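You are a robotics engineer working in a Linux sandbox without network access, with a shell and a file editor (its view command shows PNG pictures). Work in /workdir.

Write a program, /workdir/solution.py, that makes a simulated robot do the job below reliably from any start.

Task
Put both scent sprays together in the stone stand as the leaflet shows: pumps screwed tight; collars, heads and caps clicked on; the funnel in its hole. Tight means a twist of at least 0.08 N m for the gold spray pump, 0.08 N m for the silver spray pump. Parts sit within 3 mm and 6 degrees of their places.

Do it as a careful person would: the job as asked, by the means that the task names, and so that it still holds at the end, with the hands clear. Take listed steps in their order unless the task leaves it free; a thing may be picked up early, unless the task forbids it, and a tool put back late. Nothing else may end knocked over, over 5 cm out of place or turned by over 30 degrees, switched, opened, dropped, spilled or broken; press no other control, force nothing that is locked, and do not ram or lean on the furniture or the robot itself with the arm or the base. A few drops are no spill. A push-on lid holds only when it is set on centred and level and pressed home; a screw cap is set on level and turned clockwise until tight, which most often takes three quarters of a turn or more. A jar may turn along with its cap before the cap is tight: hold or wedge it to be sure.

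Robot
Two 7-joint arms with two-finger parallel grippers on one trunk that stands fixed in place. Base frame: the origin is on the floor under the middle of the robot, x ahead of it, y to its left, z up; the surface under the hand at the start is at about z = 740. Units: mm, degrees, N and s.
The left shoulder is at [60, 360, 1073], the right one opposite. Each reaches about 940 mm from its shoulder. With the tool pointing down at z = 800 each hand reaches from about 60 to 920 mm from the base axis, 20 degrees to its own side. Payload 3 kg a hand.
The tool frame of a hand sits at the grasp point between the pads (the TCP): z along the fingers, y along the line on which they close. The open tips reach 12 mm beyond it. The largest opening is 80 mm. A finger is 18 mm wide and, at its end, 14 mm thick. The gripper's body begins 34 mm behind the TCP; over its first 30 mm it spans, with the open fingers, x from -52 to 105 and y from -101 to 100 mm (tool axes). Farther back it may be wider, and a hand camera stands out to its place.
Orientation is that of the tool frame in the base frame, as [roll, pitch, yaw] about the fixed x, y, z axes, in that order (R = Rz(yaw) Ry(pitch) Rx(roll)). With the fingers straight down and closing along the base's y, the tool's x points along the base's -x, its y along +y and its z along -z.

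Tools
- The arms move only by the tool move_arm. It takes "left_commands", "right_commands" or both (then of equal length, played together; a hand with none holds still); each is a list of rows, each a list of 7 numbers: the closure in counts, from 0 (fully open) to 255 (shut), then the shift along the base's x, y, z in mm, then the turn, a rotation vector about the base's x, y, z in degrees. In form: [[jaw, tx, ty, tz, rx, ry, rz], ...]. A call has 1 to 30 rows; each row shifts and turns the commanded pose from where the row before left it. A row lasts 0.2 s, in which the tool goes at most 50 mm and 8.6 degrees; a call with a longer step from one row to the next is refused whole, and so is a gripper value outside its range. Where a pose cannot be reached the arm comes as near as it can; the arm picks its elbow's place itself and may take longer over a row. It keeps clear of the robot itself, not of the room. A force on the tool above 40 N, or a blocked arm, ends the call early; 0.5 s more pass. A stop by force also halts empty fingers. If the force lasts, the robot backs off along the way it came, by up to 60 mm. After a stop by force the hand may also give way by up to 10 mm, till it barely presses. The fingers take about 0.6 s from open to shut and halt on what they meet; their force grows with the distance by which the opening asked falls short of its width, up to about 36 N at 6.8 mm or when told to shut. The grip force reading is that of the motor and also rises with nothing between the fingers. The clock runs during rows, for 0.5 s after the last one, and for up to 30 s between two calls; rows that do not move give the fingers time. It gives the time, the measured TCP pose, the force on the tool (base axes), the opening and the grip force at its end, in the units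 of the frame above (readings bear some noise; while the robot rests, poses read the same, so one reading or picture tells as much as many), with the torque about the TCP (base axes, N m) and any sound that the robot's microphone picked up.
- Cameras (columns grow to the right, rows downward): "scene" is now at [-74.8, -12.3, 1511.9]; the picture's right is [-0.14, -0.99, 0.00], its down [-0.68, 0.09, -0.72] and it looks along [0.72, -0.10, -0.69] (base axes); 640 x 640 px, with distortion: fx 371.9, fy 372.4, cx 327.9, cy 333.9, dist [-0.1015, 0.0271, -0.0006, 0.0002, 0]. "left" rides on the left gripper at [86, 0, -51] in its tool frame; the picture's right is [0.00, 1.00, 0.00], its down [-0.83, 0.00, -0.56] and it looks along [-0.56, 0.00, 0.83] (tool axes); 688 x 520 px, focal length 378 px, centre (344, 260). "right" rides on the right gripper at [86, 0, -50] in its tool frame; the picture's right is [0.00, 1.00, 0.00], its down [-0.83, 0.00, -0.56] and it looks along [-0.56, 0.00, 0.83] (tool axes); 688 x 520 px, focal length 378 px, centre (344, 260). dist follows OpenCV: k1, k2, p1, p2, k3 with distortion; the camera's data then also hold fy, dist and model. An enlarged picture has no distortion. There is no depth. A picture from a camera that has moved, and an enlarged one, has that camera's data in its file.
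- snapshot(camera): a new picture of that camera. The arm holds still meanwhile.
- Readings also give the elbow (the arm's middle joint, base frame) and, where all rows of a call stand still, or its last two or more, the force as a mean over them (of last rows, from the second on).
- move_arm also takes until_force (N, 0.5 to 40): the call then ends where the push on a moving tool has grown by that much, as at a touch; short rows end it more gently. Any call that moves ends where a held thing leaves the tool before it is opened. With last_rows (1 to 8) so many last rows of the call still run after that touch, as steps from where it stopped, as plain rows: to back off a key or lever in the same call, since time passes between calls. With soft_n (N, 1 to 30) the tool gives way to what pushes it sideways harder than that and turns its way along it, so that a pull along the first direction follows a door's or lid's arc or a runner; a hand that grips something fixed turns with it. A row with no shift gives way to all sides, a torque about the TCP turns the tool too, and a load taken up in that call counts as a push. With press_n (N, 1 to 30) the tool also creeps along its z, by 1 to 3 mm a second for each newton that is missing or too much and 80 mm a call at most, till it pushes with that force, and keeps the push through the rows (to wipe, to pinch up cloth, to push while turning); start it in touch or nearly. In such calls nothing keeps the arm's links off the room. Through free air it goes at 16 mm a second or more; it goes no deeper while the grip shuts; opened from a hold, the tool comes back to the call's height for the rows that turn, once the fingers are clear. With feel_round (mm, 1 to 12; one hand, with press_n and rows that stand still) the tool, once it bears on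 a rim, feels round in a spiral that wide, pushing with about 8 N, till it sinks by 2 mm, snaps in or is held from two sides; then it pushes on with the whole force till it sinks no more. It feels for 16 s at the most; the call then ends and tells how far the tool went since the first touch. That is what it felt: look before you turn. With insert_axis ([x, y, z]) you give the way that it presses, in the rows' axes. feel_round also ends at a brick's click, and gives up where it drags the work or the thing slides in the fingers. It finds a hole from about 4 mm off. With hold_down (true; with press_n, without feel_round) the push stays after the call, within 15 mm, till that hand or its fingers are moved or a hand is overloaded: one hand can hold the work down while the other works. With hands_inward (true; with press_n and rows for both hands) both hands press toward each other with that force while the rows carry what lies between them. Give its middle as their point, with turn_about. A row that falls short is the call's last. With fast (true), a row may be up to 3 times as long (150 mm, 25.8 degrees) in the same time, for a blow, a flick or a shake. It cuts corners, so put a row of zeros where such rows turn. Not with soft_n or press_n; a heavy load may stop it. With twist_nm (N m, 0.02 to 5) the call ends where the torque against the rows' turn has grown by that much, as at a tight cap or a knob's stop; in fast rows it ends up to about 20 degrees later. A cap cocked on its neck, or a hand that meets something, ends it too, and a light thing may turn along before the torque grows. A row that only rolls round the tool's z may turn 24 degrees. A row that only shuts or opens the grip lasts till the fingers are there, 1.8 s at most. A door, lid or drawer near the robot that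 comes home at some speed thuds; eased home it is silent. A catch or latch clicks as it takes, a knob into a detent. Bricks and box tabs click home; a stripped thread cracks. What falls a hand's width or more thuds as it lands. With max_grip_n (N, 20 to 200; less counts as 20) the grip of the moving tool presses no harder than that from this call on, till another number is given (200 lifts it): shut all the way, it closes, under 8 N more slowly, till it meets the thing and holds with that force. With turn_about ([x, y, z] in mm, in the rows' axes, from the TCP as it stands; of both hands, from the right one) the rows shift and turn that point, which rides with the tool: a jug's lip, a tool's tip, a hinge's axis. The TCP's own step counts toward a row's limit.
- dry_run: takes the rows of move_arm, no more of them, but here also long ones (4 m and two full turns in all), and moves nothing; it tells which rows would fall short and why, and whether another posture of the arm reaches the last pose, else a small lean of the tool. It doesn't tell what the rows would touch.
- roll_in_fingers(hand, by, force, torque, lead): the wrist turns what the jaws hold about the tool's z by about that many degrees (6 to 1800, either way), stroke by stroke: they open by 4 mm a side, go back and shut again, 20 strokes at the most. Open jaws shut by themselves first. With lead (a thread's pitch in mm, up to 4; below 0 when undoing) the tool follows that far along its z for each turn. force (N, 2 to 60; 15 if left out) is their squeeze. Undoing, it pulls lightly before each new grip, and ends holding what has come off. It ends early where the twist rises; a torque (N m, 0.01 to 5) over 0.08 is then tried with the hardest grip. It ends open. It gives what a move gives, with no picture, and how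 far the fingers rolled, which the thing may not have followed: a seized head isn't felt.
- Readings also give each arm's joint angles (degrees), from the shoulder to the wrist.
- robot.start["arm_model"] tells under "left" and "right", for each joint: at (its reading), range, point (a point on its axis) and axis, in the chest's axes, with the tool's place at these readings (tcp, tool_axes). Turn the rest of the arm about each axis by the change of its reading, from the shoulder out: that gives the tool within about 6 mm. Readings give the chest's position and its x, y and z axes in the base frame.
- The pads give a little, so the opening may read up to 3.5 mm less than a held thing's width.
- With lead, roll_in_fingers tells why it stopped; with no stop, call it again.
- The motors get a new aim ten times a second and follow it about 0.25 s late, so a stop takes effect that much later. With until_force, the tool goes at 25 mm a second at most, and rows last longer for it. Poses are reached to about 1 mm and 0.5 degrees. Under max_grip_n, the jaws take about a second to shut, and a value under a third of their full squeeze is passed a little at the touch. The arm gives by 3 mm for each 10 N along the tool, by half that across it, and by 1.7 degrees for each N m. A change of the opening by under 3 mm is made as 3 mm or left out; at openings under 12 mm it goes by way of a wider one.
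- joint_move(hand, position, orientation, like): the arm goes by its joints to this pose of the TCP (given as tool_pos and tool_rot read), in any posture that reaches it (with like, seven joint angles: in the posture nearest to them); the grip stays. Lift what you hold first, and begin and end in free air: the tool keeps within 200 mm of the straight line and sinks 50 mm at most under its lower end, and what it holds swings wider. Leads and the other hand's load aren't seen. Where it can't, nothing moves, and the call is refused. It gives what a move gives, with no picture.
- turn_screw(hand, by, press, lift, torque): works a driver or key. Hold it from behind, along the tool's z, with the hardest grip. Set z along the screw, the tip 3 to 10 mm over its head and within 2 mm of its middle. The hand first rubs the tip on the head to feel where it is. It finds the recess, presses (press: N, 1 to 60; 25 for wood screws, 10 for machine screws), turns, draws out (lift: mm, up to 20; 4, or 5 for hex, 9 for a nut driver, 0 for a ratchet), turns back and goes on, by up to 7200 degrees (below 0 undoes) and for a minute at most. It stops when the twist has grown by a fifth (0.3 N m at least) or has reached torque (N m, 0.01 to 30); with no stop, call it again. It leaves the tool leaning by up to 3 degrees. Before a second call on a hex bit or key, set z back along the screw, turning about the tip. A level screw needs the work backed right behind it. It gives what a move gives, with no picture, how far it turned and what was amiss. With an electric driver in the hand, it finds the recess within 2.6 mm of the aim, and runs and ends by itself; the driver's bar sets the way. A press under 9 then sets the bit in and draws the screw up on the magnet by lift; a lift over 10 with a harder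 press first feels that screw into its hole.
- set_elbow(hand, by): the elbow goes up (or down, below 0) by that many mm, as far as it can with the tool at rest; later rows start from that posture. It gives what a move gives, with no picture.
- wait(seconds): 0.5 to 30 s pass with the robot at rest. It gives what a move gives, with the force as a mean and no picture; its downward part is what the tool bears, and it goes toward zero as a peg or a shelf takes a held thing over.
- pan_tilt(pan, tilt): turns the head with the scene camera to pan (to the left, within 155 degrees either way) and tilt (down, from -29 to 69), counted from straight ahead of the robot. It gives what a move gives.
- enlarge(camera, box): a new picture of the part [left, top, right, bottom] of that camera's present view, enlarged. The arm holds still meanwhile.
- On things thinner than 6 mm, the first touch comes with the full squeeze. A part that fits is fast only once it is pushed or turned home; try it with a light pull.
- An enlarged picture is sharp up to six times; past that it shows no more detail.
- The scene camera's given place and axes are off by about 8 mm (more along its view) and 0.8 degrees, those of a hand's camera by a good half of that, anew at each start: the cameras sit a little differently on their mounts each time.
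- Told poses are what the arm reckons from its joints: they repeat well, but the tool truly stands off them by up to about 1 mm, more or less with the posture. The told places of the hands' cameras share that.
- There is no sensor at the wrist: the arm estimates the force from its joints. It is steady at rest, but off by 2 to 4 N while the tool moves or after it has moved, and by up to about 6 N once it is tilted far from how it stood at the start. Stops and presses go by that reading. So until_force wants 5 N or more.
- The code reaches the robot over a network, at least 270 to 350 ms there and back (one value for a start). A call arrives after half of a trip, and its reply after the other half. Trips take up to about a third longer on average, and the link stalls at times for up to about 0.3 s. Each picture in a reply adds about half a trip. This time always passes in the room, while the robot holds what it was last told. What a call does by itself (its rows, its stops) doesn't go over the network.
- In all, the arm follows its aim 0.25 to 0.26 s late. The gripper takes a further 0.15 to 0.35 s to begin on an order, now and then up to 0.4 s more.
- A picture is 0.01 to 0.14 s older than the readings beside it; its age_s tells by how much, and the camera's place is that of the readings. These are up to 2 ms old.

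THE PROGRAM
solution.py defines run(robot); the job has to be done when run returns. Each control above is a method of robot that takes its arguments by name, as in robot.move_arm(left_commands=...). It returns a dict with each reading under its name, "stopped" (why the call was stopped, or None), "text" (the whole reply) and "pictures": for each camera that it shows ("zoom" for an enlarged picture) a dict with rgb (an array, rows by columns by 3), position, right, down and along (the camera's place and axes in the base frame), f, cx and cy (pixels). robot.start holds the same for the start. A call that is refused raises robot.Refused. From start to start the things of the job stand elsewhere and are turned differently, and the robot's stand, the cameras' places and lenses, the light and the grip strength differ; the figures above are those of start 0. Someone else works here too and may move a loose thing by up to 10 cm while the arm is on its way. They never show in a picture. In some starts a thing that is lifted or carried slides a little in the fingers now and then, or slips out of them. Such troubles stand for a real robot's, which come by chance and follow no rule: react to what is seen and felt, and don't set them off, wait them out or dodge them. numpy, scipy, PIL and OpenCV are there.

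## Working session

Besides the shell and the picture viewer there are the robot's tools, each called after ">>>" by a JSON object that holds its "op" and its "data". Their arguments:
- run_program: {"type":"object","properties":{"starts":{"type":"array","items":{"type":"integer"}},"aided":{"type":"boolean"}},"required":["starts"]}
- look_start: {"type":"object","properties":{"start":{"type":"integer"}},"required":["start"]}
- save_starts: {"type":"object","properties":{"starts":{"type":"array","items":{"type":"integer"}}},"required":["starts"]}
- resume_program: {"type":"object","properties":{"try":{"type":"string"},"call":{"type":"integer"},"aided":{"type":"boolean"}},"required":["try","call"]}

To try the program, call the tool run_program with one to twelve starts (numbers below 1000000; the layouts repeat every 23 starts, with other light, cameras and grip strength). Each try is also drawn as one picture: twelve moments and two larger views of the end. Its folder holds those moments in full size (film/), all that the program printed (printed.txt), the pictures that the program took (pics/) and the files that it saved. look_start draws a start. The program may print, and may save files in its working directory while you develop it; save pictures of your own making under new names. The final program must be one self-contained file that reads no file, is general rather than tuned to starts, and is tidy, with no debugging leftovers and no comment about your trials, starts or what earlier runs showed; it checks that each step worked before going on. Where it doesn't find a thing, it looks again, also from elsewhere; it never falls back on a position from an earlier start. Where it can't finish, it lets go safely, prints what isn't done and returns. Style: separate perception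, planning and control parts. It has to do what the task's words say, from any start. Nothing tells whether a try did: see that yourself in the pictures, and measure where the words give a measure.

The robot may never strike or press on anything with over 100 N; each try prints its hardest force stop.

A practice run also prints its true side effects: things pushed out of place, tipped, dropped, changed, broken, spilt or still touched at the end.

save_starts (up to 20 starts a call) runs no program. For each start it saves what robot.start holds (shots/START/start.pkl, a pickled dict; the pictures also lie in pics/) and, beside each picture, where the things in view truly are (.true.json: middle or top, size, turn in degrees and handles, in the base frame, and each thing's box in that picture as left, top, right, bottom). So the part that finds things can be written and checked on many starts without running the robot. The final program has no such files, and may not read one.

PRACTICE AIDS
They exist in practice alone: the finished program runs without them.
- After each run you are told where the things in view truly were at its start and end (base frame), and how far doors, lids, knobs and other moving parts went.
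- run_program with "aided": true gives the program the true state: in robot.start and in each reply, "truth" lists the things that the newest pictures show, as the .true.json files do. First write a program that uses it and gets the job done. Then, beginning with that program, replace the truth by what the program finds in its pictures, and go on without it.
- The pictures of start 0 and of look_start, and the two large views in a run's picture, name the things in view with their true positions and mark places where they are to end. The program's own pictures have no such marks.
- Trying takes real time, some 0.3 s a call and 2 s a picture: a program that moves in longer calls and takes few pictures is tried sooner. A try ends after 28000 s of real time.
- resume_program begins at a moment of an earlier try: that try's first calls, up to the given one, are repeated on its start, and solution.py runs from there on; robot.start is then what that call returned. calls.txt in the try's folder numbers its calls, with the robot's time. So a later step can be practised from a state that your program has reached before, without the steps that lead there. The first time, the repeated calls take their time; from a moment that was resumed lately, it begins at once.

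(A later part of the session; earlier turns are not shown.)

```bash
cd /workdir && cat src/20_fit.py src/25_find.py
```

```text
# =============================================================================
# 2. Perception
# =============================================================================

# Brightness and two colour differences; colour tells an outline from a shadow.
CHANNELS = np.array([[0.25, 0.35, 0.25], [1.2, -1.2, 0.0], [0.8, 0.8, -1.6]], np.float32)


class View:
    """A pinhole picture. 'covers' maps things that hide what is behind them to their poses."""

    def __init__(self, picture, camera, covers=(), table_tint=(0, 0)):
        self.rgb = picture["rgb"]
        self.table_tint = table_tint
        self.focal = picture["f"]
        self.centre = np.array([picture["cx"], picture["cy"]]) - 0.5
        self.size = np.array(self.rgb.shape[1::-1])
        self.camera = camera
        self.eye = camera[:3, 3]
        self.covers = {thing: thing.pose for thing in covers}
        self._slopes = {}

    def without(self, *things):
        """The same picture, for a look at these things."""
        other = copy.copy(self)
        other.covers = {thing: place for thing, place in self.covers.items() if thing not in things}
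        return other

    def with_moved(self, *things):
        """The same picture, now that more is known of where these things are."""
        other = copy.copy(self)
        other.covers = {**self.covers, **{thing: thing.pose for thing in things}}
        return other

    def project(self, points):
        seen = apply(inverse(self.camera), points)
        return self.centre + self.focal * seen[..., :2] / np.maximum(seen[..., 2:], 1)

    def on_level(self, pixels, z):
        """The points at height z that show at these pixels."""
        flat = (np.asarray(pixels, float) - self.centre) / self.focal
        rays = np.concatenate([flat, np.ones_like(flat[..., :1])], axis=-1) @ self.camera[:3, :3].T
        return self.eye + rays * (z - self.eye[2]) / np.minimum(rays[..., 2:], -1e-3)

    def scale_at(self, point):
        """Pixels to the mm at a point."""
        return self.focal / max((point - self.eye) @ self.camera[:3, 2], 1)

    def contains(self, pixels, border=3):
        return ((pixels > border) & (pixels < self.size - 1 - border)).all(axis=-1)

    def slopes(self, blur):
        """The picture's contrast across x and across y, channel by channel."""
        blur = 2 ** (round(2 * math.log2(max(blur, 1.0))) / 2)
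        if blur not in self._slopes:
            level = np.log(cv2.GaussianBlur(self.rgb.astype(np.float32), (0, 0), blur) + 25) @ CHANNELS.T
            self._slopes[blur] = [cv2.Sobel(level, cv2.CV_32F, dx, 1 - dx) * (blur * 0.31) for dx in (1, 0)]
        return self._slopes[blur]

    def contrast(self, pixels, normals, blur):
        """The contrast across and along lines that pass these pixels (rows by columns by 2)."""
        maps = pixels.astype(np.float32)
        gx, gy = (cv2.remap(slope, maps, None, cv2.INTER_LINEAR) for slope in self.slopes(blur))
        nx, ny = normals[..., :1].astype(np.float32), normals[..., 1:].astype(np.float32)
        return np.linalg.norm(gx * nx + gy * ny, axis=-1), np.linalg.norm(gy * nx - gx * ny, axis=-1)

    def covered(self, points, margin=0.0):
        hidden = np.zeros(len(points), bool)
        for thing, place in self.covers.items():
            back = inverse(place)
            hidden |= thing.shape.hides(apply(back, points), apply(back, self.eye), margin)
        return hidden

    def edges(self, shape, place, margin=0.5):
        """A shape's visible edge points (own frame), their pixels and their normals in the picture."""
        index = shape.visible(apply(inverse(place), self.eye))
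        points = apply(place, shape.points[index])
        pixels = self.project(points)
        ways = self.project(points + shape.tangents[index] @ place[:3, :3].T) - pixels
        lengths = np.linalg.norm(ways, axis=1)
        keep = self.contains(pixels) & (lengths > 0.25 * self.scale_at(apply(place, shape.middle)))
        keep[keep] = ~self.covered(points[keep], margin)
        normals = ways[keep, ::-1] * [1, -1] / lengths[keep, None]
        return shape.points[index[keep]], pixels[keep], normals

    def share_shown(self, shape, place, margin=0.5):
        """How much of what faces the camera lies in the picture and isn't hidden."""
        return len(self.edges(shape, place, margin)[0]) / len(shape.visible(apply(inverse(place), self.eye)))

    def tint(self):
        """Each pixel's redness and yellowness beyond the table's. Shadows don't show in it."""
        level = np.log(cv2.GaussianBlur(self.rgb.astype(np.float32), (0, 0), 0.8 + self.focal / 1200) + 5)
        return level[..., :2] - level[..., 1:] - np.float32(self.table_tint)

    def in_work_area(self):
        """The mask of the pixels that show the table's work area, or things on it."""
        pixels = grid(*map(np.arange, self.size)).reshape(*self.size, 2).swapaxes(0, 1)
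        points = self.on_level(pixels, TABLE)[..., :2]
        return ((points > WORK_AREA[0]) & (points < WORK_AREA[1])).all(axis=-1)

    def uncovered(self, grow=0.0):
        """The mask of the pixels that show none of the covers, each grown by some mm."""
        mask = np.ones(self.rgb.shape[:2], bool)
        for thing, place in self.covers.items():
            scale = self.scale_at(apply(place, thing.shape.middle))
            mask &= ~self.silhouette(thing.shape, place, min(grow * scale + 2, 20))
        return mask

    def silhouette(self, shape, place, grow=0):
        """The mask of the pixels that a shape covers, grown by some pixels."""
        mask = np.zeros(self.rgb.shape[:2], np.uint8)
        for piece in shape.pieces:
            corners = apply(place, piece.corners)
            if ((corners - self.eye) @ self.camera[:3, 2]).min() > 1:
                outline = cv2.convexHull(np.clip(self.project(corners), -9000, 9000).round().astype(np.int32))
                cv2.fillConvexPoly(mask, outline, 1)
                cv2.polylines(mask, [outline], True, 1, 1 + 2 * round(grow))
        return mask > 0


def edge_quality(across, along):
    """Near 1 for a clear edge that runs the expected way, near 0 for none."""
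    return np.maximum(across - along, 0) / (across + 0.05)


def edge_score(view, shape, place, tolerance=0.3):
    """The share of a shape's edges that the picture shows, from 0 to 1."""
    _, pixels, normals = view.edges(shape, place)
    if len(pixels) < 10:
        return 0.0
    span = max(tolerance * view.scale_at(apply(place, shape.middle)), 0.8)
    probes = pixels[:, None] + np.linspace(-span, span, 5)[:, None] * normals[:, None]
    quality = edge_quality(*view.contrast(probes, normals[:, None], span / 1.5)).max(axis=1)
    return float(quality.sum() / (len(quality) + 4))


def best_shift(view, shape, place, shifts, step):
    """Tries shifts of a pose that lie about a step apart. Gives the best score and its pose."""
    points, _, normals = view.edges(shape, place)
    if len(points) < 10:
        return 0.0, place
    some = np.linspace(0, len(points) - 1, min(len(points), 70)).astype(int)
    pixels = view.project(apply(place, points[some]) + shifts[:, None])
    blur = 0.5 * step * view.scale_at(apply(place, shape.middle))
    scores = edge_quality(*view.contrast(pixels, normals[some], blur)).sum(axis=1) / (len(some) + 4)
    return float(scores.max()), pose(shifts[scores.argmax()]) @ place


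def match_edges(view, shape, place, reach):
    """Looks across each edge of a shape for the picture's edge, up to 'reach' mm away."""
    points, pixels, normals = view.edges(shape, place, margin=min(reach, 1.5) + 0.2)
    if not len(points):
        return points, pixels, normals, np.zeros(0)
    span = max(reach * view.scale_at(apply(place, shape.middle)), 2.0)
    steps = np.linspace(-span, span, 25)
    across, along = view.contrast(pixels[:, None] + steps[:, None] * normals[:, None], normals[:, None], span / 6)
    peaks = (across[:, 1:-1] >= across[:, :-2]) & (across[:, 1:-1] > across[:, 2:])
    quality = edge_quality(across, along)[:, 1:-1] * peaks
    best = (quality * across[:, 1:-1] ** 0.3 * np.exp(-0.8 * (steps[1:-1] / span) ** 2)).argmax(axis=1)
    rows = np.arange(len(points))
    before, at, after = (across[rows, best + k] for k in range(3))
    shift = np.clip(0.5 * (before - after) / np.minimum(before - 2 * at + after, -1e-9), -0.5, 0.5)
    offsets = steps[best + 1] + shift * (steps[1] - steps[0])
    return points, pixels + offsets[:, None] * normals, normals, quality[rows, best]


def fit(sightings, spread, reaches, start=None):
    """Finds the unknowns with which shapes fall on the pictures' edges.

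    A sighting is (view, shape, place), where place(unknowns) is the shape's pose.
    'spread' tells how far from zero each unknown is expected.
    """
    spread = np.asarray(spread, float)
    unknowns = np.zeros(len(spread)) if start is None else np.array(start, float)
    for reach in reaches:
        matches = [match_edges(view, shape, place(unknowns), reach) for view, shape, place in sightings]
        weights = np.concatenate([match[3] for match in matches])
        slacks = [max(reach * view.scale_at(apply(place(unknowns), shape.middle)) / 4, 0.5)
                  for view, shape, place in sightings]

        def misses(values):
            return np.concatenate([
                ((view.project(apply(place(values), points)) - found) * normals).sum(axis=1) / slack
                for (view, _, place), (points, found, normals, _), slack in zip(sightings, matches, slacks)])

        slopes = np.column_stack([misses(unknowns + step) for step in 0.01 * np.eye(len(spread))])
        miss = misses(unknowns)
        slopes = (slopes - miss[:, None]) / 0.01
        change = np.zeros(len(spread))
        for softness in (4, 2, 1, 1, 1):
            trust = 0.3 * weights / (1 + ((miss + slopes @ change) / softness) ** 2)
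            normal = slopes.T @ (trust[:, None] * slopes) + np.diag(spread ** -2)
            change = -np.linalg.solve(normal, slopes.T @ (trust * miss) + unknowns / spread ** 2)
        unknowns = unknowns + change
    return unknowns


def refined(view, shape, place, spread, reaches, axes=np.eye(3), shift=np.zeros(3)):
    """Fits one pose, shifted along and turned about these axes through the shape's middle.

    It is expected at 'place', and the fit begins a 'shift' from there.
    Blur makes a thing look a little larger or smaller, so its size is an unknown, too.
    """
    middle = pose(apply(place, shape.middle), axes)
    rest = inverse(middle) @ place

    def moved(change):
        return middle @ pose(change[:3], turn(change[3:6]) * (1 + change[6] / 100)) @ rest

    change = fit([(view, shape, moved)], (*spread, 0.5 if shape.radius < 60 else 0.1), reaches,
                 start=[*shift @ axes, 0, 0, 0, 0])
    return moved([*change[:6], 0])


def best_of(view, shape, places):
    """The score and the pose that fit best. The first one, which is what was expected, wins a near tie."""
    scores = [edge_score(view, shape, place) for place in places]
    best = int(np.argmax(scores)) if max(scores) > scores[0] + 0.025 else 0
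    return scores[best], places[best]


def camera_mount(wide, close_ups, opening):
    """Where a camera truly sits in the tool frame, from pictures of the fingers taken in that frame."""
    marks = finger_marks(opening)
    shifts = grid(spaced(12, 1.2), spaced(12, 1.2), spaced(24, 2)) @ wide.camera[:3, :3].T
    _, start = best_shift(wide, marks, pose(), shifts, 1.2)

    def moved(change):
        return nudged(start, change)

    change = fit([(view, marks, moved) for view in close_ups], [4, 4, 4, 0.6, 0.6, 0.6], [1.2, 1, 0.6, 0.4, 0.25, 0.25])
    score = min(edge_score(view, marks, moved(change), 0.15) for view in close_ups)
    return inverse(moved(change)) @ wide.camera, score


def colour_masks(view):
    """For each colour of the job's things, where it shows."""
    redness, yellowness = np.moveaxis(view.tint(), -1, 0)
    masks = {"gold": (yellowness > 0.22) & (redness < 0.45),
             "red": (redness > 0.25) & (yellowness < 0),
             "blue": (yellowness < -0.26) & (redness < 0.1)}
    fringe = cv2.dilate((masks["red"] | masks["blue"]).astype(np.uint8), np.ones((7, 7))) > 0
    masks["grey"] = (yellowness < -0.05) & (np.abs(redness + 0.03) < 0.1) & ~fringe
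    return masks


@dataclass
class Spot:
    """A patch of one colour that no known thing explains."""
    mask: np.ndarray
    pixel: np.ndarray   # the middle of its bulk
    point: np.ndarray   # about where that is in the room
    area: float         # in square mm


def spots_in(world, view, colour):
    """The patches of a colour that lie wholly in a picture, largest first."""
    bearers = [item for item in (world.stand, world.rack) if item.colour != colour]
    mask = colour_masks(view)[colour] & view.in_work_area() & view.without(*bearers).uncovered(3)
    _, labels, stats, centres = cv2.connectedComponentsWithStats(mask.astype(np.uint8))
    spots = []
    for label in 1 + np.argsort(-stats[1:, cv2.CC_STAT_AREA])[:20]:
        scale = view.scale_at(view.on_level(centres[label], TABLE + 10))
        area = stats[label, cv2.CC_STAT_AREA] / scale ** 2
        if area > 35 and view.contains(np.cumsum(stats[label, :4].reshape(2, 2), axis=0), 0).all():
            patch = labels == label
            width = round(scale * max(2 * math.sqrt(area), 18)) | 1
            bulk = cv2.blur(patch.astype(np.float32), (width, width), borderType=cv2.BORDER_CONSTANT)
            pixel = np.argwhere(bulk > 0.97 * bulk.max()).mean(axis=0)[::-1]
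            spots.append(Spot(patch, pixel, view.on_level(pixel, TABLE + 10), area))
    return spots


def may_be(item, spot):
    """Whether a spot is of a size that this thing can show."""
    return 0.1 < spot.area / item.shape.radius ** 2 < 4.5 or item.kind is KINDS["pump"] and 80 < spot.area < 900


def stances(world, view, item, spot):
    """The ways in which a thing may rest where a spot shows, each as a list of poses."""
    kind = item.kind
    supports = [(None, TABLE, lean) for lean in kind.leans]
    for support, top in ((world.stand, TABLE + STAND_HEIGHT), (world.rack, TABLE + RACK_HEIGHT)):
        if item.base and support.known:
            supports += [(support, top, lean) for lean in kind.leans]
            supports += [(support, top - SPOUT, 0)] * (kind is KINDS["funnel"])
    for support, level, lean in supports:
        height = apply(resting(kind, (0, 0), level, 0, lean), (0, 0, kind.hub))[2]
        x, y, _ = view.on_level(spot.pixel, height)
        if support and support.shape.pieces[0].distance(apply(inverse(support.pose), (x, y, TABLE + 10))) > 6:
            continue
        period = kind.period if lean % 180 == 0 else 360
        lever = np.linalg.norm(kind.shape.corners - (0, 0, kind.hub), axis=1).max()
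        count = max(1, math.ceil(math.radians(period) * lever / (2.2 * kind.step)))
        yield [resting(kind, (x, y), level, period * k / count, lean) for k in range(count)]


def settled(view, shape, place, step):
    """Fits the pose of a thing that rests on something."""
    lying = 20 < lean_of(place) < 160
    axes = turn([0, 0, heading(place[:3, 2])]) if lying else np.eye(3)
    place = refined(view, shape, place, (3, 3, 0.1, 0.01, 0.01, 5), (1.6 * step, step), axes)
    return refined(view, shape, place, (2, 2, 0.3, 0.01, 1.0 if lying else 0.01, 3), (0.6 * step, 0.5, 0.35), axes)


def followed(view, shape, place, step, reach, turning):
    """Fits anew a resting thing that may be up to 'reach' off: (score, pose).

    Its height is left some play, as the hand may truly be higher or lower than it reads.
    """
    lying = 20 < lean_of(place) < 160
    axes = turn([0, 0, heading(place[:3, 2])]) if lying else np.eye(3)
    spread, reaches = (2, 2, 0.8, 0.01, 1.0 if lying else 0.01, turning), (2 * step, step + 0.2, 0.5, 0.3, 0.3)
    shifts = grid(spaced(reach, step), spaced(reach, step), [0]) @ view.camera[:3, :3].T
    rough = best_shift(view, shape, place, shifts, step)[1]
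    return best_of(view, shape, [refined(view, shape, place, spread, reaches, axes, (start - place)[:3, 3])
                                 for start in (place, rough)])


def on_axis(view, part):
    """Fits a part over its seat. One picture tells its height only if it is taken to be on the seat's axis."""
    step, axes = part.kind.step / 2, turn([0, 0, heading(view.eye - part.goal[:3, 3])])
    shifts = (grid([0], spaced(2, step), spaced(part.kind.entry, step)) + part.kind.entry / 2 * UP) @ axes.T
    places = [refined(view, part.shape, start, (0.001, 1, 3, 2, 0.05, 1), (3 * step, step, 0.5, 0.3, 0.3), axes)
              for start in (part.goal, best_shift(view, part.shape, part.goal, shifts, step)[1])]
    return best_of(view, part.shape, places)


def likeness(view, shape, place, spot):
    """How well a pose explains both the edges and a patch of colour, from 0 to 1, and how many edges it has."""
    explained = (view.silhouette(shape, place, 2) & spot.mask).sum() / spot.mask.sum()
    in_sight = math.sqrt(min(view.share_shown(shape, place) / 0.7, 1))
    return edge_score(view, shape, place) * explained * in_sight, len(view.edges(shape, place)[0])


def recognise(world, view, items, spot):
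    """Which of these things a spot shows and how it lies: (likeness, thing, pose)."""
    found, sight = [(0.0, None, None)], spot.point - view.eye
    for item in items:
        step, shape, results = item.kind.step, world.whole(item), []
        options = list(stances(world, view, item, spot))
        if item.last_pose is not None and (view.silhouette(shape, item.last_pose) & spot.mask).any():
            options.append([item.last_pose])
        # The spot may be the thing's top alone, which shows farther off than the thing is.
        reach, nearer = 4 + 0.25 * item.shape.radius, 5 * min(math.hypot(*sight[:2]) / -sight[2], 2)
        wide = grid(spaced(reach + nearer, step) - nearer, spaced(reach, step), [0]) @ turn([0, 0, -heading(sight)])
        for poses, shifts in itertools.product(options, (step * grid((-1, 0, 1), (-1, 0, 1), [0]), wide)):
            rough = sorted((best_shift(view, shape, place, shifts, step) for place in poses), key=lambda r: -r[0])
            places = [settled(view, shape, place, step) for _, place in rough[:2]]
            results += [(*likeness(view, shape, place, spot), place) for place in places]
        if item.base and item.base.known and spot.mask[view.silhouette(shape, item.goal)].sum() > spot.mask.sum() / 2:
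            place = on_axis(view, item)[1]
            score, shown = likeness(view, shape, place, spot)
            results.append((1.15 * score, 2 * shown, place))
        score, _, place = max(results, key=lambda r: (r[0] - 0.2) * r[1] ** 0.3)
        found.append((score, item, place))
    return max(found, key=lambda r: r[0])


def find_leaflet(view):
    """The leaflet stands at the back of the table and faces the robot: (score, pose)."""
    shifts = grid(spaced(160, 8), spaced(280, 8), [0])
    rough = [best_shift(view, LEAFLET, pose((930, y, TABLE), turn([0, 0, yaw])), shifts, 8)
             for y in (-100, 100) for yaw in spaced(24, 3)]
    places = [refined(view, LEAFLET, place, (10, 10, 0.5, 0.05, 0.05, 3), (12, 8, 5, 3))
              for _, place in sorted(rough, key=lambda r: -r[0])[:4]]
    return max(((edge_score(view, LEAFLET, place, 1.5), place) for place in places), key=lambda r: r[0])
```

```bash
cd /workdir && cat src/27_camera.py src/40_arm.py
```

```text
SURE = 0.36     # a fit with a score over this is believed


class Camera:
    """A hand's camera. What it finds goes into the world."""

    def __init__(self, arm, world):
        self.arm, self.world = arm, world
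        self.lens = arm.robot.start["pictures"][arm.side]
        axes = Rotation.from_matrix(np.column_stack([self.lens[key] for key in ("right", "down", "along")]))
        self.mount = inverse(arm.pose) @ pose(self.lens["position"], axes.as_matrix())
        self.table_tint = (0, 0)

    def picture(self, points=None):
        """The whole picture, or the part of it that shows these points, enlarged."""
        if points is None:
            return self.arm.robot.snapshot(camera=self.arm.side)["pictures"][self.arm.side]
        wide = View(self.lens, self.arm.pose @ self.mount)
        pixels = wide.project(points)
        size = wide.size * np.clip((np.ptp(pixels, axis=0) / wide.size).max(), 1 / 6, 0.9)
        corner = np.clip((pixels.min(axis=0) + pixels.max(axis=0) - size) / 2, 0, wide.size - size)
        box = [int(value) for value in (*corner, *(corner + size))]
        return self.arm.robot.enlarge(camera=self.arm.side, box=box)["pictures"]["zoom"]

    def view(self, points=None):
        covers = self.arm.hand() + self.world.known()
        return View(self.picture(points), self.arm.pose @ self.mount, covers, self.table_tint)

    def view_of(self, points, margin):
        corners = grid(*zip(np.min(points, axis=0) - margin, np.max(points, axis=0) + margin))
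        return self.view((corners + np.mean(corners, axis=0) * 0.2) / 1.2)

    def view_of_seat(self, part):
        """A close view of a part together with its seat and the top of what bears that."""
        around = ring(36, STAND_HEIGHT - part.seat[2]) if part.base is self.world.stand else ring(24, 45 - part.seat[2])
        return self.view_of(np.vstack([apply(part.pose, part.shape.corners), apply(part.goal, around)]), 6)

    def calibrate(self):
        """Learns from the open fingers where the camera truly sits. Tells whether that worked."""
        wide = View(self.picture(), self.mount)
        marks = finger_marks(self.arm.opening).points
        close_ups = [View(self.picture(apply(self.arm.pose, grid((-14, 14), (y - 14, y + 14), (-22, 14)))), self.mount)
                     for y in (marks[:, 1].min() + 17, marks[:, 1].max() - 17)]
        mount, score = camera_mount(wide, close_ups, self.arm.opening)
        if score > 0.55:
            self.mount = mount
        return score > 0.55

    def overview(self):
        """A look from high up, which also shows the table's colour and the leaflet."""
        view = self.view()
        if not self.world.leaflet.known:
            score, place = find_leaflet(view)
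            if score > 0.55:
                self.world.leaflet.put(place)
                view.covers[self.world.leaflet] = place
        view.table_tint = (0, 0)
        self.table_tint = view.table_tint = np.median(view.tint()[view.in_work_area() & view.uncovered()], axis=0)
        return view

    def scan(self, view):
        """Forgets the things that a wide view shows to be gone, and looks for all that are missing."""
        for item in self.world.known():
            if item.carrier is None and item.colour and self.is_gone(view, item):
                view = view.without(*self.world.with_riders(item))
                item.lose()
        for colour in ("red", "blue", "gold", "grey"):
            for spot in spots_in(self.world, view, colour)[:8]:
                items = [item for item in self.world.items
                         if item.colour == colour and item.offset is None and may_be(item, spot)]
                if items and self.identify(items, spot):
                    view.covers.update({item: item.pose for item in self.world.known()})

    def is_gone(self, view, item):
        view = view.without(*self.world.with_riders(item))
        if view.share_shown(item.shape, item.pose, 3) < 0.75 or view.scale_at(item.hub) < 0.8:
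            return False
        filled = colour_masks(view)[item.colour][view.silhouette(item.shape, item.pose)].mean()
        return filled < 0.08 or edge_score(view, item.shape, item.pose, 2.5) < 0.25

    def can_see(self, item):
        view = View(self.lens, self.arm.pose @ self.mount, self.arm.hand() + self.world.known())
        return view.without(item).share_shown(item.shape, item.pose) > 0.25

    def identify(self, items, spot):
        """Takes a close look at a spot and tells whether it is one of these things."""
        view = self.view_of([spot.point], 0.9 * max(item.shape.radius for item in items) + 28)
        spots = spots_in(self.world, view, items[0].colour)
        spots = [other for other in spots if math.dist(other.point, spot.point) < 25 and other.area > spot.area / 3]
        if not spots:
            return False
        score, item, place = recognise(self.world, view, items, spots[0])
        if score > SURE:
            item.put(place)
            if item.base and item.base.known and item.is_on_seat():
                item.put(place, item.base)
            else:
                item.locked = item.fastened = False
        return score > SURE

    def track(self, item, view=None):
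        """Measures a resting thing anew. Gives how far it was off, or None if it isn't there."""
        shape, step = self.world.whole(item), item.kind.step
        view = (view or self.view_of(apply(item.pose, shape.corners), 12)).without(*self.world.with_riders(item))
        score, place = followed(view, shape, item.pose, step / 2, 4 * step, 4)
        if score < SURE:
            return None
        before = item.hub
        item.put(place, item.carrier)
        return math.dist(before, item.hub)

    def track_seat(self, part, view):
        """Measures a part's seat anew, in a close view. Tells whether it is still there."""
        stand = self.world.stand
        group = [item for item in self.world.with_riders(stand) if item is not part]
        # A flacon has play in its pocket, and what sits on it shows more clearly than its glass.
        nearest = [stand] if part.base is stand else [item for item in group if item.carrier is part.base]
        found = False
        for shown, reach in ((group, 4), (nearest or [part.base], 1.2)):
            goal = part.goal
            shape = joined([(item.shape, inverse(goal) @ item.pose) for item in shown])
            level = goal if found else pose((TABLE - stand.pose[2, 3]) * UP) @ goal
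            score, place = followed(view.without(*shown), shape, level, 0.4, reach, 0.5 if stand in shown else 0.01)
            if score > SURE:
                stand.put(place @ inverse(goal) @ stand.pose)
                view, found = view.with_moved(*group), True
        return found and max(score, edge_score(view.without(part.base), part.base.shape, part.base.pose, 0.8)) > SURE

    def measure_held(self, part, view, leeway=24):
        """Measures how a part lies between the fingers, where it may have slid, or turned by up to 'leeway'."""
        view, axes, step = view.without(part), self.arm.pose[:3, :3], part.kind.step / 2
        across = np.cross(part.hub - view.eye, axes[:, 1])
        shifts = spaced(10, step)[:, None] * across / np.linalg.norm(across)
        turned = [self.arm.pose @ pose(rotation=turn([0, angle, 0])) @ part.offset
                  for angle in spaced(leeway, 100 * step / part.shape.radius)]
        rough = sorted(((*best_shift(view, part.shape, place, shifts, step), place) for place in turned),
                       key=lambda r: -r[0])
        spread, reaches = (2, 0.2, 2, 1.5, min(leeway / 2, 3), 0.3), (2 * step, step, step, 0.5, 0.3, 0.3)
        places = [refined(view, part.shape, place, spread, reaches, axes, (start - place)[:3, 3])
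                  for _, start, place in [(0, part.pose, part.pose)] + rough[:5]]
        score, place = best_of(view, part.shape, places)
        if score > SURE:
            part.put(place, self.arm)
        return score > SURE

    def measure_seated(self, part, view):
        """Measures a part that should be on its seat, or on the way down to it."""
        score, place = on_axis(view.without(part), part)
        if score > SURE:
            part.put(place, part.base)
        return score > SURE
# =============================================================================
# 4. Control
# =============================================================================

class Setback(Exception):
    """A step didn't go as planned; the job goes on from what is seen next."""


class Arm:
    """One arm with its gripper. Every move starts from the pose last read."""

    known, carrier = True, None

    def __init__(self, robot, side):
        self.robot, self.side, self.reach = robot, side, Reach(side)
        self.jaw, self.sounds = 0, []
        self.read(robot.start)

    def read(self, reply):
        axes = Rotation.from_euler("xyz", reply[self.side + "_tool_rot"], degrees=True).as_matrix()
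        self.pose = pose(reply[self.side + "_tool_pos"], axes)
        self.opening, self.joints = reply[self.side + "_gripper_width"], reply[self.side + "_joint angles"]
        self.sounds.append(str(reply.get("heard", "")))
        return reply

    def rides_on(self, _):
        return False

    @property
    def spec(self):
        yaw = heading(self.pose[:3, 1]) - 90
        tilt = math.degrees(math.atan2(-self.pose[2, 0], -self.pose[2, 2]))
        return self.reach.unwound([*self.pose[:3, 3], yaw, tilt])

    def hand(self):
        return [Thing(FINGER, self, place) for place in finger_poses(self.opening)] + [Thing(PALM, self, pose())]

    def rows(self, specs, step, turn_step=7.0):
        rows, here, start = [], self.pose, self.spec
        for goal in specs:
            count = math.ceil(max(math.dist(start[:3], goal[:3]) / step, math.dist(start[3:], goal[3:]) / turn_step, 1))
            for there in map(hand_pose, np.linspace(start, goal, count + 1)[1:]):
                rows.append([self.jaw, *(there - here)[:3, 3].tolist(), *turn_between(here, there).tolist()])
                here = there
            start = goal
        return rows

    def run(self, rows, **options):
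        """Plays rows. Gives why they were stopped, or None."""
        for first in range(0, len(rows), 30):
            reply = self.read(self.robot.move_arm(**{self.side + "_commands": rows[first:first + 30]}, **options))
            if reply["stopped"]:
                if "left the tool" in reply["stopped"]:
                    raise Setback("it slipped out of the fingers")
                return reply["stopped"]
        return None

    def can_follow(self, specs, other=None):
        """Whether the hand gets to these poses, once the other one has made way."""
        own, aside = self.rows(specs, 400, 40), other.rows([other.reach.rest], 600, 90) if other else []
        commands = {self.side + "_commands": [[self.jaw] + 6 * [0]] * len(aside) + own}
        if other:
            commands[other.side + "_commands"] = aside + [[other.jaw] + 6 * [0]] * len(own)
        return len(own + aside) <= 30 and "every row is in reach" in self.robot.dry_run(**commands)

    @property
    def twisted(self):
        """Whether the elbow has drifted far to one side, from where the shoulder can run into its stops."""
        return abs(self.joints[2]) > 40

    def untangle(self):
        """Rises and goes by the joints to the resting pose, with the elbow up."""
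        if self.pose[2, 3] < REST[2] - 10:
            self.rise(REST[2] - self.pose[2, 3], 30)
        rest = self.reach.rest
        self.read(self.robot.joint_move(hand=self.side, position=rest[:3].tolist(),
                                        orientation=[180, 0, wrapped(180 + rest[3])], like=REST_JOINTS))

    def move(self, *specs, step=40.0):
        """Moves through free air."""
        specs = [self.reach.unwound(spec) for spec in specs]
        stopped = self.run(self.rows(specs, step))
        if stopped or math.dist(self.pose[:3, 3], specs[-1][:3]) > 6:
            raise Setback(f"the {self.side} hand didn't get there ({stopped or 'out of reach'})")

    def feel_to(self, spec, step=4.0):
        """Moves slowly, as far as a touch. Tells whether there was one."""
        spec = self.reach.unwound(spec)
        if math.dist(spec[:3], self.spec[:3]) < 1.8:    # tiny moves come out about twice as long as asked
            spec[:3] = (spec[:3] + self.spec[:3]) / 2
        touched = self.run(self.rows([spec], step), until_force=7) is not None
        if not touched and math.dist(spec[:3], self.spec[:3]) > 6:
            raise Setback(f"the {self.side} hand doesn't reach that far")
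        return touched

    def upward_rows(self, by, step):
        count = math.ceil(abs(by) / step)
        return [[self.jaw, 0, 0, by / count, 0, 0, 0] for _ in range(count)]

    def lower(self, by, step):
        """Goes straight down, as far as a touch, and the last stretch slowly."""
        slow = min(by, 9.0)
        self.run(self.upward_rows(slow - by, step) + self.upward_rows(-slow, 1.3), until_force=7)

    def rise(self, by, step=12.0):
        self.run(self.upward_rows(max(by, 0), step))

    def open_to(self, width):
        self.jaw = round(255 * min(max(1 - width / 80, 0), 1))
        self.run([[self.jaw, 0, 0, 0, 0, 0, 0]])

    def press(self, force, rows=8, **options):
        """Pushes straight down."""
        return self.run([[self.jaw, 0, 0, 0, 0, 0, 0]] * rows, press_n=force, insert_axis=[0, 0, -1], **options)

    def screw(self, angle, lead, torque):
        """Turns what the fingers hold, clockwise from above. Gives how far, and whether the torque stopped it."""
        reply = self.read(self.robot.roll_in_fingers(hand=self.side, by=angle, force=20, torque=torque, lead=lead))
        self.jaw = round(255 * (1 - self.opening / 80))
        return reply.get("fingers rolled", 0), "torque asked" in str(reply["stopped"])

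    def heard(self, sound):
        return any(sound in entry for entry in self.sounds)
```

```bash
cd /workdir && cat src/30_plan.py
```

```text
# =============================================================================
# 3. Planning
# =============================================================================
# The fingers always close along a level line, so five numbers give a hand's pose: x, y, z, yaw
# and tilt. At yaw 0 the camera is on the robot's side; a tilt over 0 lowers the camera.

DOWN = np.diag([-1.0, 1.0, -1.0])
YAWS = np.arange(0.0, 360.0, 15.0)
FINGER_SKIN, PALM_SKIN = skin(FINGER.pieces, 4.5), skin(HAND_BODY, 11)
BALL = 62 * np.vstack([ring(0.7, -0.7, 8), ring(0.97, -0.25, 12), -UP])
EYE = np.array([86.0, 0.0, -51.0])
REST, REST_JOINTS = np.array([380.0, 520, 1050, 10, 0]), [-27, -33, 0, 154, 0, 59, -17]


def hand_axes(yaw, tilt):
    return Rotation.from_euler("yz", np.stack([-tilt, yaw], axis=-1), degrees=True).as_matrix() @ DOWN


def hand_pose(spec):
    return pose(spec[:3], hand_axes(spec[3], spec[4]))


def raised(spec, by):
    return spec + (0, 0, by, 0, 0)


def difference(specs, other):
    change = specs - other
    change[..., 3:] = wrapped(change[..., 3:])
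    return change


class Reach:
    """What an arm can reach, roughly. Only a dry run tells for sure."""

    def __init__(self, side):
        self.sign = 1 if side == "left" else -1
        self.shoulder = np.array([60.0, 360.0 * self.sign, 1073.0])
        self.rest = self.on_side(REST)

    def on_side(self, spec):
        """A pose given for the left hand, mirrored for the right one."""
        return self.unwound(spec * (1, self.sign, 1, self.sign, 1))

    def twist(self, specs):
        """How far the last joint is from the middle of its range."""
        bearing = np.degrees(np.arctan2(specs[..., 1] - self.shoulder[1], specs[..., 0] - self.shoulder[0]))
        return wrapped(specs[..., 3] - bearing + 45 * self.sign), bearing - 45 * self.sign

    def unwound(self, specs):
        """The same poses, with yaws between which the last joint can turn."""
        specs = np.array(specs, float)
        specs[..., 3] = sum(self.twist(specs))
        return specs

    def joints(self, specs):
        """The places of the hand's root and of the wrist."""
        along = hand_axes(specs[:, 3], specs[:, 4])[:, :, 2]
        root = specs[:, :3] - 207 * along
        inward = self.shoulder - root
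        inward -= along * (inward * along).sum(axis=1, keepdims=True)
        return root, root + 88 * inward / np.linalg.norm(inward, axis=1, keepdims=True)

    def effort(self, specs):
        """A cost that grows as the arm nears the end of its reach, of a joint's range or a straight wrist."""
        span = self.joints(specs)[1] - self.shoulder
        stretch, twist = np.linalg.norm(span, axis=1), np.abs(self.twist(specs)[0])
        outward = span[:, :2] / np.linalg.norm(span[:, :2], axis=1, keepdims=True)
        along = hand_axes(specs[:, 3], specs[:, 4])[:, :, 2]
        forearm_dip = 12 + np.degrees(np.arccos(np.minimum((393 ** 2 + stretch ** 2 - 327 ** 2) / (786 * stretch), 1))
                                      - np.arcsin(span[:, 2] / stretch))
        bend = np.degrees(np.arctan2(-along[:, 2], (along[:, :2] * outward).sum(axis=1))) - forearm_dip
        cost = twist / 300 + sum(np.maximum(excess, 0) ** 2
                                 for excess in ((stretch - 560) / 90, (twist - 90) / 45, (20 - bend) / 12))
        return np.where((stretch < 712) & (stretch > 300) & (twist < 152) & (bend > -15), cost, np.inf)

    def underside(self, specs):
        """Points on the underside of the wrist and the forearm."""
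        root, wrist = self.joints(specs)
        centres = [(2 * root + specs[:, :3]) / 3 + (0, 0, 12), root, wrist]
        centres += [wrist + share * (self.shoulder - wrist) for share in (0.1, 0.2)]
        return np.concatenate([centre[:, None] + BALL for centre in centres], axis=1)


class Relief:
    """The height of the things over each point of the table, with margins of three widths round them."""

    CELL, ORIGIN, CELLS = 2.0, np.array([150.0, -800.0]), (520, 800)

    def __init__(self, things, exact=()):
        heights, exact_heights = self.heights(things), self.heights(exact)
        self.tight, self.safe, self.roomy = (
            np.maximum(cv2.dilate(heights, cv2.getStructuringElement(cv2.MORPH_ELLIPSE, (cells, cells))), exact_heights)
            for cells in (3, 7, 17))

    def heights(self, things):
        heights = np.full(self.CELLS, TABLE, np.float32)
        for piece, place in [(piece, thing.pose) for thing in things for piece in thing.shape.pieces]:
            corners = self.cells(apply(place, piece.corners))
            cells = grid(*[np.arange(max(low - 1, 0), min(high + 2, count))
                           for low, high, count in zip(corners.min(axis=0), corners.max(axis=0), self.CELLS)])
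            normals = piece.planes[:, :3] @ place[:3, :3].T
            outside = (self.ORIGIN + (cells + 0.5) * self.CELL - place[:2, 3]) @ normals[:, :2].T + piece.planes[:, 3]
            outside -= np.linalg.norm(normals[:, :2], axis=1)
            upward = normals[:, 2] > -1e-3
            limits = place[2, 3] - outside / np.where(upward, np.maximum(normals[:, 2], 1e-3), normals[:, 2])
            top, bottom = limits[:, upward].min(axis=1), limits[:, ~upward].max(axis=1)
            index = tuple(cells[top > bottom].astype(int).T)
            heights[index] = np.maximum(heights[index], np.minimum(top[top > bottom], apply(place, piece.corners)[:, 2].max()))
        return heights

    def cells(self, points):
        return np.clip(((points[..., :2] - self.ORIGIN) / self.CELL).astype(int), 0, np.array(self.CELLS) - 1)

    def gap(self, points, heights):
        """How high the lowest of each set of points is over one of the three maps."""
        cells = self.cells(points)
        return (points[..., 2] - heights[cells[..., 0], cells[..., 1]]).min(axis=-1)

    def free_places(self, count):
        """Places on the table that are far from all things and lie between the arms."""
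        room = self.CELL * cv2.distanceTransform((self.tight <= TABLE).astype(np.uint8), cv2.DIST_L2, 3)
        places = grid(np.arange(360, 740, 20), spaced(340, 20))
        rooms = room[tuple(self.cells(places).T)]
        merit = np.where(rooms > 60, np.minimum(rooms, 130) - np.linalg.norm(places - (500, 0), axis=1) / 5, -np.inf)
        chosen = []
        while len(chosen) < count and np.isfinite(merit.max()):
            chosen.append(places[merit.argmax()])
            merit[np.linalg.norm(places - chosen[-1], axis=1) < 90] = -np.inf
        return chosen


def in_room(specs, points):
    """Points of the tool frame, in the room, for each of several hand poses."""
    return points @ hand_axes(specs[:, 3], specs[:, 4]).swapaxes(1, 2) + specs[:, None, :3]


def finger_skins(opening):
    return np.vstack([apply(place, FINGER_SKIN) for place in finger_poses(opening)])


@dataclass
class Grip:
    """How a part lies in the hand."""
    origin: np.ndarray  # the part's origin in the tool frame
    slant: float        # the hand's tilt when the part is upright
    width: float
    cost: float = 0.0
    spin: float = 0.0   # how far a square part is turned against the hand

    @classmethod
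    def of_held(cls, part, width):
        axis, side = part.offset[:3, 2], part.offset[:3, 1]
        slant = math.degrees(math.atan2(-axis[0], -axis[2]))
        spin = heading(turn([0, -slant, 0]) @ DOWN @ side) if part.kind.period else 0
        return cls(part.offset[:3, 3], slant, width, spin=wrapped(spin, 90))

    def specs(self, facings):
        """The hand's poses that put the part as the facings say."""
        yaw, tilt = facings[:, 3] - self.spin, wrapped(self.slant - facings[:, 4])
        return np.column_stack([facings[:, :3] - hand_axes(yaw, tilt) @ self.origin, yaw, tilt])


def facings_of(kind, place, yaws=YAWS):
    """The ways for a hand to face a part, in rows of: its origin, the yaw, its lean that way, a cost."""
    axis = place[:3, 2]
    if 20 < lean_of(place) < 160:
        yaws = heading(axis) + np.array([0.0, 180.0])
    elif kind.period:
        yaws = heading(place[:3, 0]) + np.arange(0.0, 360.0, kind.period)
    leans = np.degrees(np.arctan2(axis[0] * np.cos(np.radians(yaws)) + axis[1] * np.sin(np.radians(yaws)), axis[2]))
    return np.column_stack([np.tile(place[:3, 3], (len(yaws), 1)), yaws, leans, np.zeros(len(yaws))])


def facing_near(kind, place, yaw):
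    facings = facings_of(kind, place, np.array([yaw]))
    return facings[[np.abs(wrapped(facings[:, 3] - yaw)).argmin()]]


@functools.cache
def grips_of(kind):
    """All grips in which the pads bear well on a part and nothing else of the hand touches it."""
    grips, surface = [], skin(kind.shape.pieces, 3.5)
    for (low, high, width), slant in itertools.product(kind.zones, spaced(172.5, 7.5)):
        axes = turn([0, -slant, 0]) @ DOWN
        pads = grid((0, 3, -3, 5.5, -5.5), [0], np.arange(low - 4.25, high + 8, max(1.5, (high - low) / 8)))
        origins = PAD_MIDDLE * UP - pads @ axes
        line = (np.linspace(low, high, 40)[:, None] * UP) @ axes + origins[:, None] - PAD_MIDDLE * UP
        borne = (np.abs(line).max(axis=2) < PAD_HALF - 0.7).mean(axis=1) * (high - low)
        best = min(high - low, 2 * PAD_HALF - 1.4)
        for pad, origin, length in zip(pads, origins, borne):
            points = surface @ axes + origin
            at_finger = np.column_stack([points[:, 0], np.abs(points[:, 1]) - width / 2 - 2.4, points[:, 2]])
            if (length > 0.5 * best and all(piece.distance(at_finger).min() > 1.8 for piece in FINGER.pieces)
                    and all(piece.distance(points).min() > 4 for piece in HAND_BODY)):
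                cost = 3 * max(1 - length / best, 0) + abs(pad[0]) / 4 + abs(pad[2] - high + PAD_HALF) / 40
                grips.append(Grip(origin, slant, width, cost + 3 * (high - low < 6)))
    return grips


def pinches_of(part):
    """Rough grips round a part's hub and the facings for them, for where no proper grip has room."""
    width = 1.4 * part.kind.zones[0][2]
    grips = [Grip(PAD_MIDDLE * UP - lift * UP @ hand_axes(0, tilt), tilt, width, lift / 3)
             for tilt in spaced(45, 15) for lift in (0, 2.5, 5)]
    surface = apply(part.pose, skin(part.shape.pieces, 2)) - part.hub
    facings = []
    for yaw in YAWS:
        points = surface @ turn([0, 0, yaw])
        across = 2 * np.abs(points[np.abs(points[:, 0]) < PAD_HALF + 1, 1]).max()
        facings += [[*part.hub, yaw, 0, 8 * across / width - 5]] * int(across < width)
    return grips, np.reshape(facings, (-1, 6))


@dataclass
class Move:
    """One way to take a part somewhere. 'start' is None if it is held already, 'end' if it stays."""
    arm: object
    grip: Grip
    start: np.ndarray
    end: np.ndarray
    aim: str    # "seat", "stopover", or "away" in a rough grip

    def grip_pose(self, part):
        """The hand's pose for this grip, with the part where it was last seen."""
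        if self.aim == "away":
            return self.grip.specs(np.array([[*part.hub, self.start[3], 0, 0]]))[0]
        return self.grip.specs(facing_near(part.kind, part.pose, self.start[3]))[0]


ASIDE = ("stopover", "away")
ANYWHERE = ("seat", *ASIDE)


class Planner:
    SPREAD, LET_GO, CLEARANCE = 15.0, 9.0, 16.0

    def __init__(self, world, arms):
        self.world, self.arms = world, arms
        self.shunned = {arm: [] for arm in arms}    # poses from which a step has failed

    def relief(self, part=None):
        """The things in the way of a hand that works on a part. Its own flacon needs no margin."""
        others = [item for item in self.world.known() if item is not part]
        own = self.world.with_riders(part.base) if part and part.base.base else []
        return Relief([item for item in others if item not in own], [item for item in others if item in own])

    def crowding(self, relief, specs, opening, target, spare):
        """The cost of hand poses that are near to things, or from which a target can't be seen."""
        cost = np.full(len(specs), np.inf)
        fingers = in_room(specs, finger_skins(opening + 2 * spare))
        free = np.flatnonzero(relief.gap(fingers, relief.tight) > 1.2 + spare)
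        palm = in_room(specs[free], PALM_SKIN)
        near = np.minimum(relief.gap(fingers[free], relief.roomy), relief.gap(palm, relief.roomy) - 8) < 0
        eyes = in_room(specs[free], EYE[None])
        sight = eyes + np.linspace(0, 0.7, 16)[:, None] * (target[free, None] - eyes)
        cost[free] = near + 3 * (relief.gap(sight, relief.tight) < 0)
        cost[free[relief.gap(palm, relief.safe) < 2 + spare]] = np.inf
        return cost

    def cheapest_pose(self, relief, grip, facings, opening, focus, barred, spare=0.0):
        """For each arm, the cost of its best pose with this grip, and that pose."""
        specs = grip.specs(facings)
        usable = np.abs(specs[:, 4]) < 63
        specs, facings = specs[usable], facings[usable]
        best = {arm: (np.inf, None) for arm in barred}
        if not len(specs):
            return best
        costs = facings[:, 5] + (specs[:, 4] / 30) ** 2
        costs += self.crowding(relief, specs, opening, facings[:, :3] + focus * UP, spare)
        for arm in barred:
            total = costs + arm.reach.effort(specs) + np.linalg.norm(arm.reach.unwound(specs) - arm.spec, axis=1) / 1500
            total[relief.gap(arm.reach.underside(specs), relief.roomy) < 0] = np.inf
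            for spec, cost in [(spec, np.inf) for spec in barred[arm]] + [(spec, 2) for spec in self.shunned[arm]]:
                total[(np.abs(difference(specs, spec)) < (30, 30, 30, 20, 10)).all(axis=1)] += cost
            best[arm] = total.min(), arm.reach.unwound(specs[total.argmin()])
        return best

    def cheapest_move(self, part, aim, grips, starts, ends, barred):
        """The best of these grips, from one of the first facings to one of the second.

        'barred' holds the arms to choose from, each with the poses that it is known not to reach.
        """
        kind, relief = part.kind, self.relief(part)
        sides = [facings for facings in (starts, ends) if facings is not None]

        def bound(grip):
            return grip.cost + sum((f[:, 5] + (wrapped(grip.slant - f[:, 4]) / 30) ** 2).min() for f in sides)

        best_cost, best = 30.0, None
        for grip in sorted(grips, key=bound):
            if bound(grip) + 0.5 > best_cost:
                break
            picks = places = {arm: (0.0, None) for arm in barred}
            if starts is not None:
                picks = self.cheapest_pose(relief, grip, starts, grip.width + self.SPREAD, kind.hub, barred)
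            if ends is not None and min(cost for cost, _ in picks.values()) < np.inf:
                places = self.cheapest_pose(relief, grip, ends, grip.width + self.LET_GO, kind.entry, barred,
                                            spare=-1.0 if starts is None else 1.0)
            for arm in barred:
                cost = grip.cost + picks[arm][0] + places[arm][0]
                if cost < best_cost:
                    best_cost, best = cost, Move(arm, grip, picks[arm][1], places[arm][1], aim)
        return best

    def stopovers(self, part):
        """Facings for a part at free places, from which it gets to its seat more easily."""
        kind, rows = part.kind, []
        seat_arms = [arm for arm in self.arms if math.dist(arm.reach.shoulder[:2], part.goal[:2, 3]) < 790] or self.arms
        leans = {lean: lean / 30 for lean in kind.leans if lean != 180}
        leans.update({105: 5.0, 20: 2.0} if 0 in leans else {105: 5.0})
        for place, (lean, cost) in itertools.product(self.relief(part).free_places(4), leans.items()):
            if lean < max(lean_of(part.pose), min(leans)) + 20:
                for yaw in YAWS:
                    next_grip = np.array([[*place, TABLE + 20, yaw, -min(lean, 45)]])
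                    onward = min(arm.reach.effort(next_grip if lean > 20 else next_grip * (1, 1, 1, 0, 0))[0]
                                 for arm in seat_arms)
                    origin = resting(kind, place, TABLE, yaw, lean)[:3, 3]
                    rows += [[*origin, yaw, lean, cost + onward], [*origin, yaw + 180, -lean, cost + onward]]
        rows = np.array(rows).reshape(-1, 6)
        return rows[np.isfinite(rows[:, 5])]

    def options(self, part):
        """What may be done with a part, best first: the aim, the grips, and the facings to start and end with."""
        kind, held = part.kind, part.carrier in self.arms
        grips = [Grip.of_held(part, part.carrier.opening + 1)] if held else grips_of(kind)
        starts = None if held else facings_of(kind, part.pose)
        if part.carrier is part.base and kind.fastening == "screw":
            # The hand turns about the part's axis, and its tips stay clear of the flacon all the way down.
            grips = [grip for grip in grips if grip.slant == 0 and abs(grip.origin[0]) < 0.1]
            starts = facings_of(kind, part.goal @ pose(-3 * UP))
        if part.carrier is part.base:
            yield "seat", grips, starts, None
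            return
        yield "seat", grips, starts, facings_of(kind, part.goal @ pose(kind.landing * UP))
        yield "stopover", grips, starts, self.stopovers(part)
        if not held:
            height = part.hub[2] - part.bottom + TABLE
            ends = [[*place, height, yaw, 0, 0] for place in self.relief(part).free_places(4) for yaw in YAWS]
            yield "away", *pinches_of(part), np.array(ends)

    def lookout_over(self, part):
        """The arm and the pose with which a hand gets over a part most easily."""
        specs = grid(part.hub[:1], part.hub[1:2], [part.top + 50], YAWS, (0, 15, 30))
        costs = {arm: arm.reach.effort(specs) + (specs[:, 4] / 30) ** 2 for arm in self.arms}
        arm = min(costs, key=lambda arm: costs[arm].min())
        return arm, specs[costs[arm].argmin()]

    def boxed_in(self):
        """The parts that can't be gripped properly any more once the steps before them are done."""
        future, found = Planner(World(), self.arms), []
        for item, twin in zip(self.world.items, future.world.items):
            twin.offset = item.pose if item.known else None
        for part, twin in zip(self.world.parts, future.world.parts):
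            if twin.known and twin.base.known and not future.plan(twin, ("seat", "stopover")):
                found.append(part)
            twin.carrier, twin.offset = twin.base, pose(twin.seat)
        return found

    def hindrance(self, part):
        """The nearest loose part beside this one or its seat that can be moved aside, or None."""
        gaps = {other: min(math.dist(other.hub[:2], xy) for xy in (part.hub[:2], part.goal[:2, 3]))
                for other in self.world.parts if other is not part and other.known and other.carrier is None}
        near = sorted((other for other in gaps if gaps[other] < 130 and other.base.known), key=gaps.get)
        return next((other for other in near if self.plan(other, ASIDE)), None)

    def plan(self, part, aims):
        """The next move for a part, or None."""
        barred = {arm: [] for arm in ([part.carrier] if part.carrier in self.arms else self.arms)}
        for aim, grips, starts, ends in self.options(part):
            possible = aim in aims and all(facings is None or len(facings) for facings in (starts, ends))
            for _ in range(25 * possible):
                move = self.cheapest_move(part, aim, grips, starts, ends, barred)
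                if move is None:
                    break
                out_of_reach = self.first_out_of_reach(part, move)
                if out_of_reach is None:
                    return move
                barred[move.arm].append(out_of_reach)
        return None

    def first_out_of_reach(self, part, move):
        """Tries a move in a dry run. Gives its start or its end, if the arm wouldn't get there."""
        arm, way = move.arm, [move.arm.spec]
        other = next(one for one in self.arms if one is not arm)
        load = apply(part.offset, part.shape.corners) if part.carrier is arm else None
        for spec, hover in ((move.start, 55), (move.end, part.kind.free + 14)):
            if spec is not None:
                leeway = (0, 0, 0, 0, math.copysign(3, spec[4]))
                way += [*self.route(arm, way[-1], raised(spec, hover), part, load), spec + leeway, spec]
                if not arm.can_follow(way[1:], other):
                    return spec
                load = apply(inverse(hand_pose(spec)) @ part.pose, part.shape.corners) if spec is move.start else None
        return None

    def route(self, arm, start, goal, part=None, load=None):
        """A way through free air for a hand that may carry a part (as points in the tool frame): up and across."""
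        relief = Relief([item for item in self.world.known() if load is None or item is not part])
        goal = arm.reach.unwound(goal)
        specs = np.linspace(start, goal, 2 + int(np.linalg.norm((goal - start) * (1, 1, 0, 2, 2)) / 10))
        specs[:, 2] = TABLE
        points = np.vstack([finger_skins(arm.opening), finger_skins(45), PALM_SKIN,
                            finger_skins(80) if load is None else load])
        # What is missing may stand anywhere.
        heights = np.maximum(relief.roomy, TABLE + TALLEST * (not all(item.known for item in self.world.parts)))
        level = TABLE + self.CLEARANCE - min(relief.gap(in_room(specs, points), heights).min(),
                                             relief.gap(arm.reach.underside(specs), heights).min())
        return [raised(spec, max(level - spec[2], 0)) for spec in (start, goal)]
```

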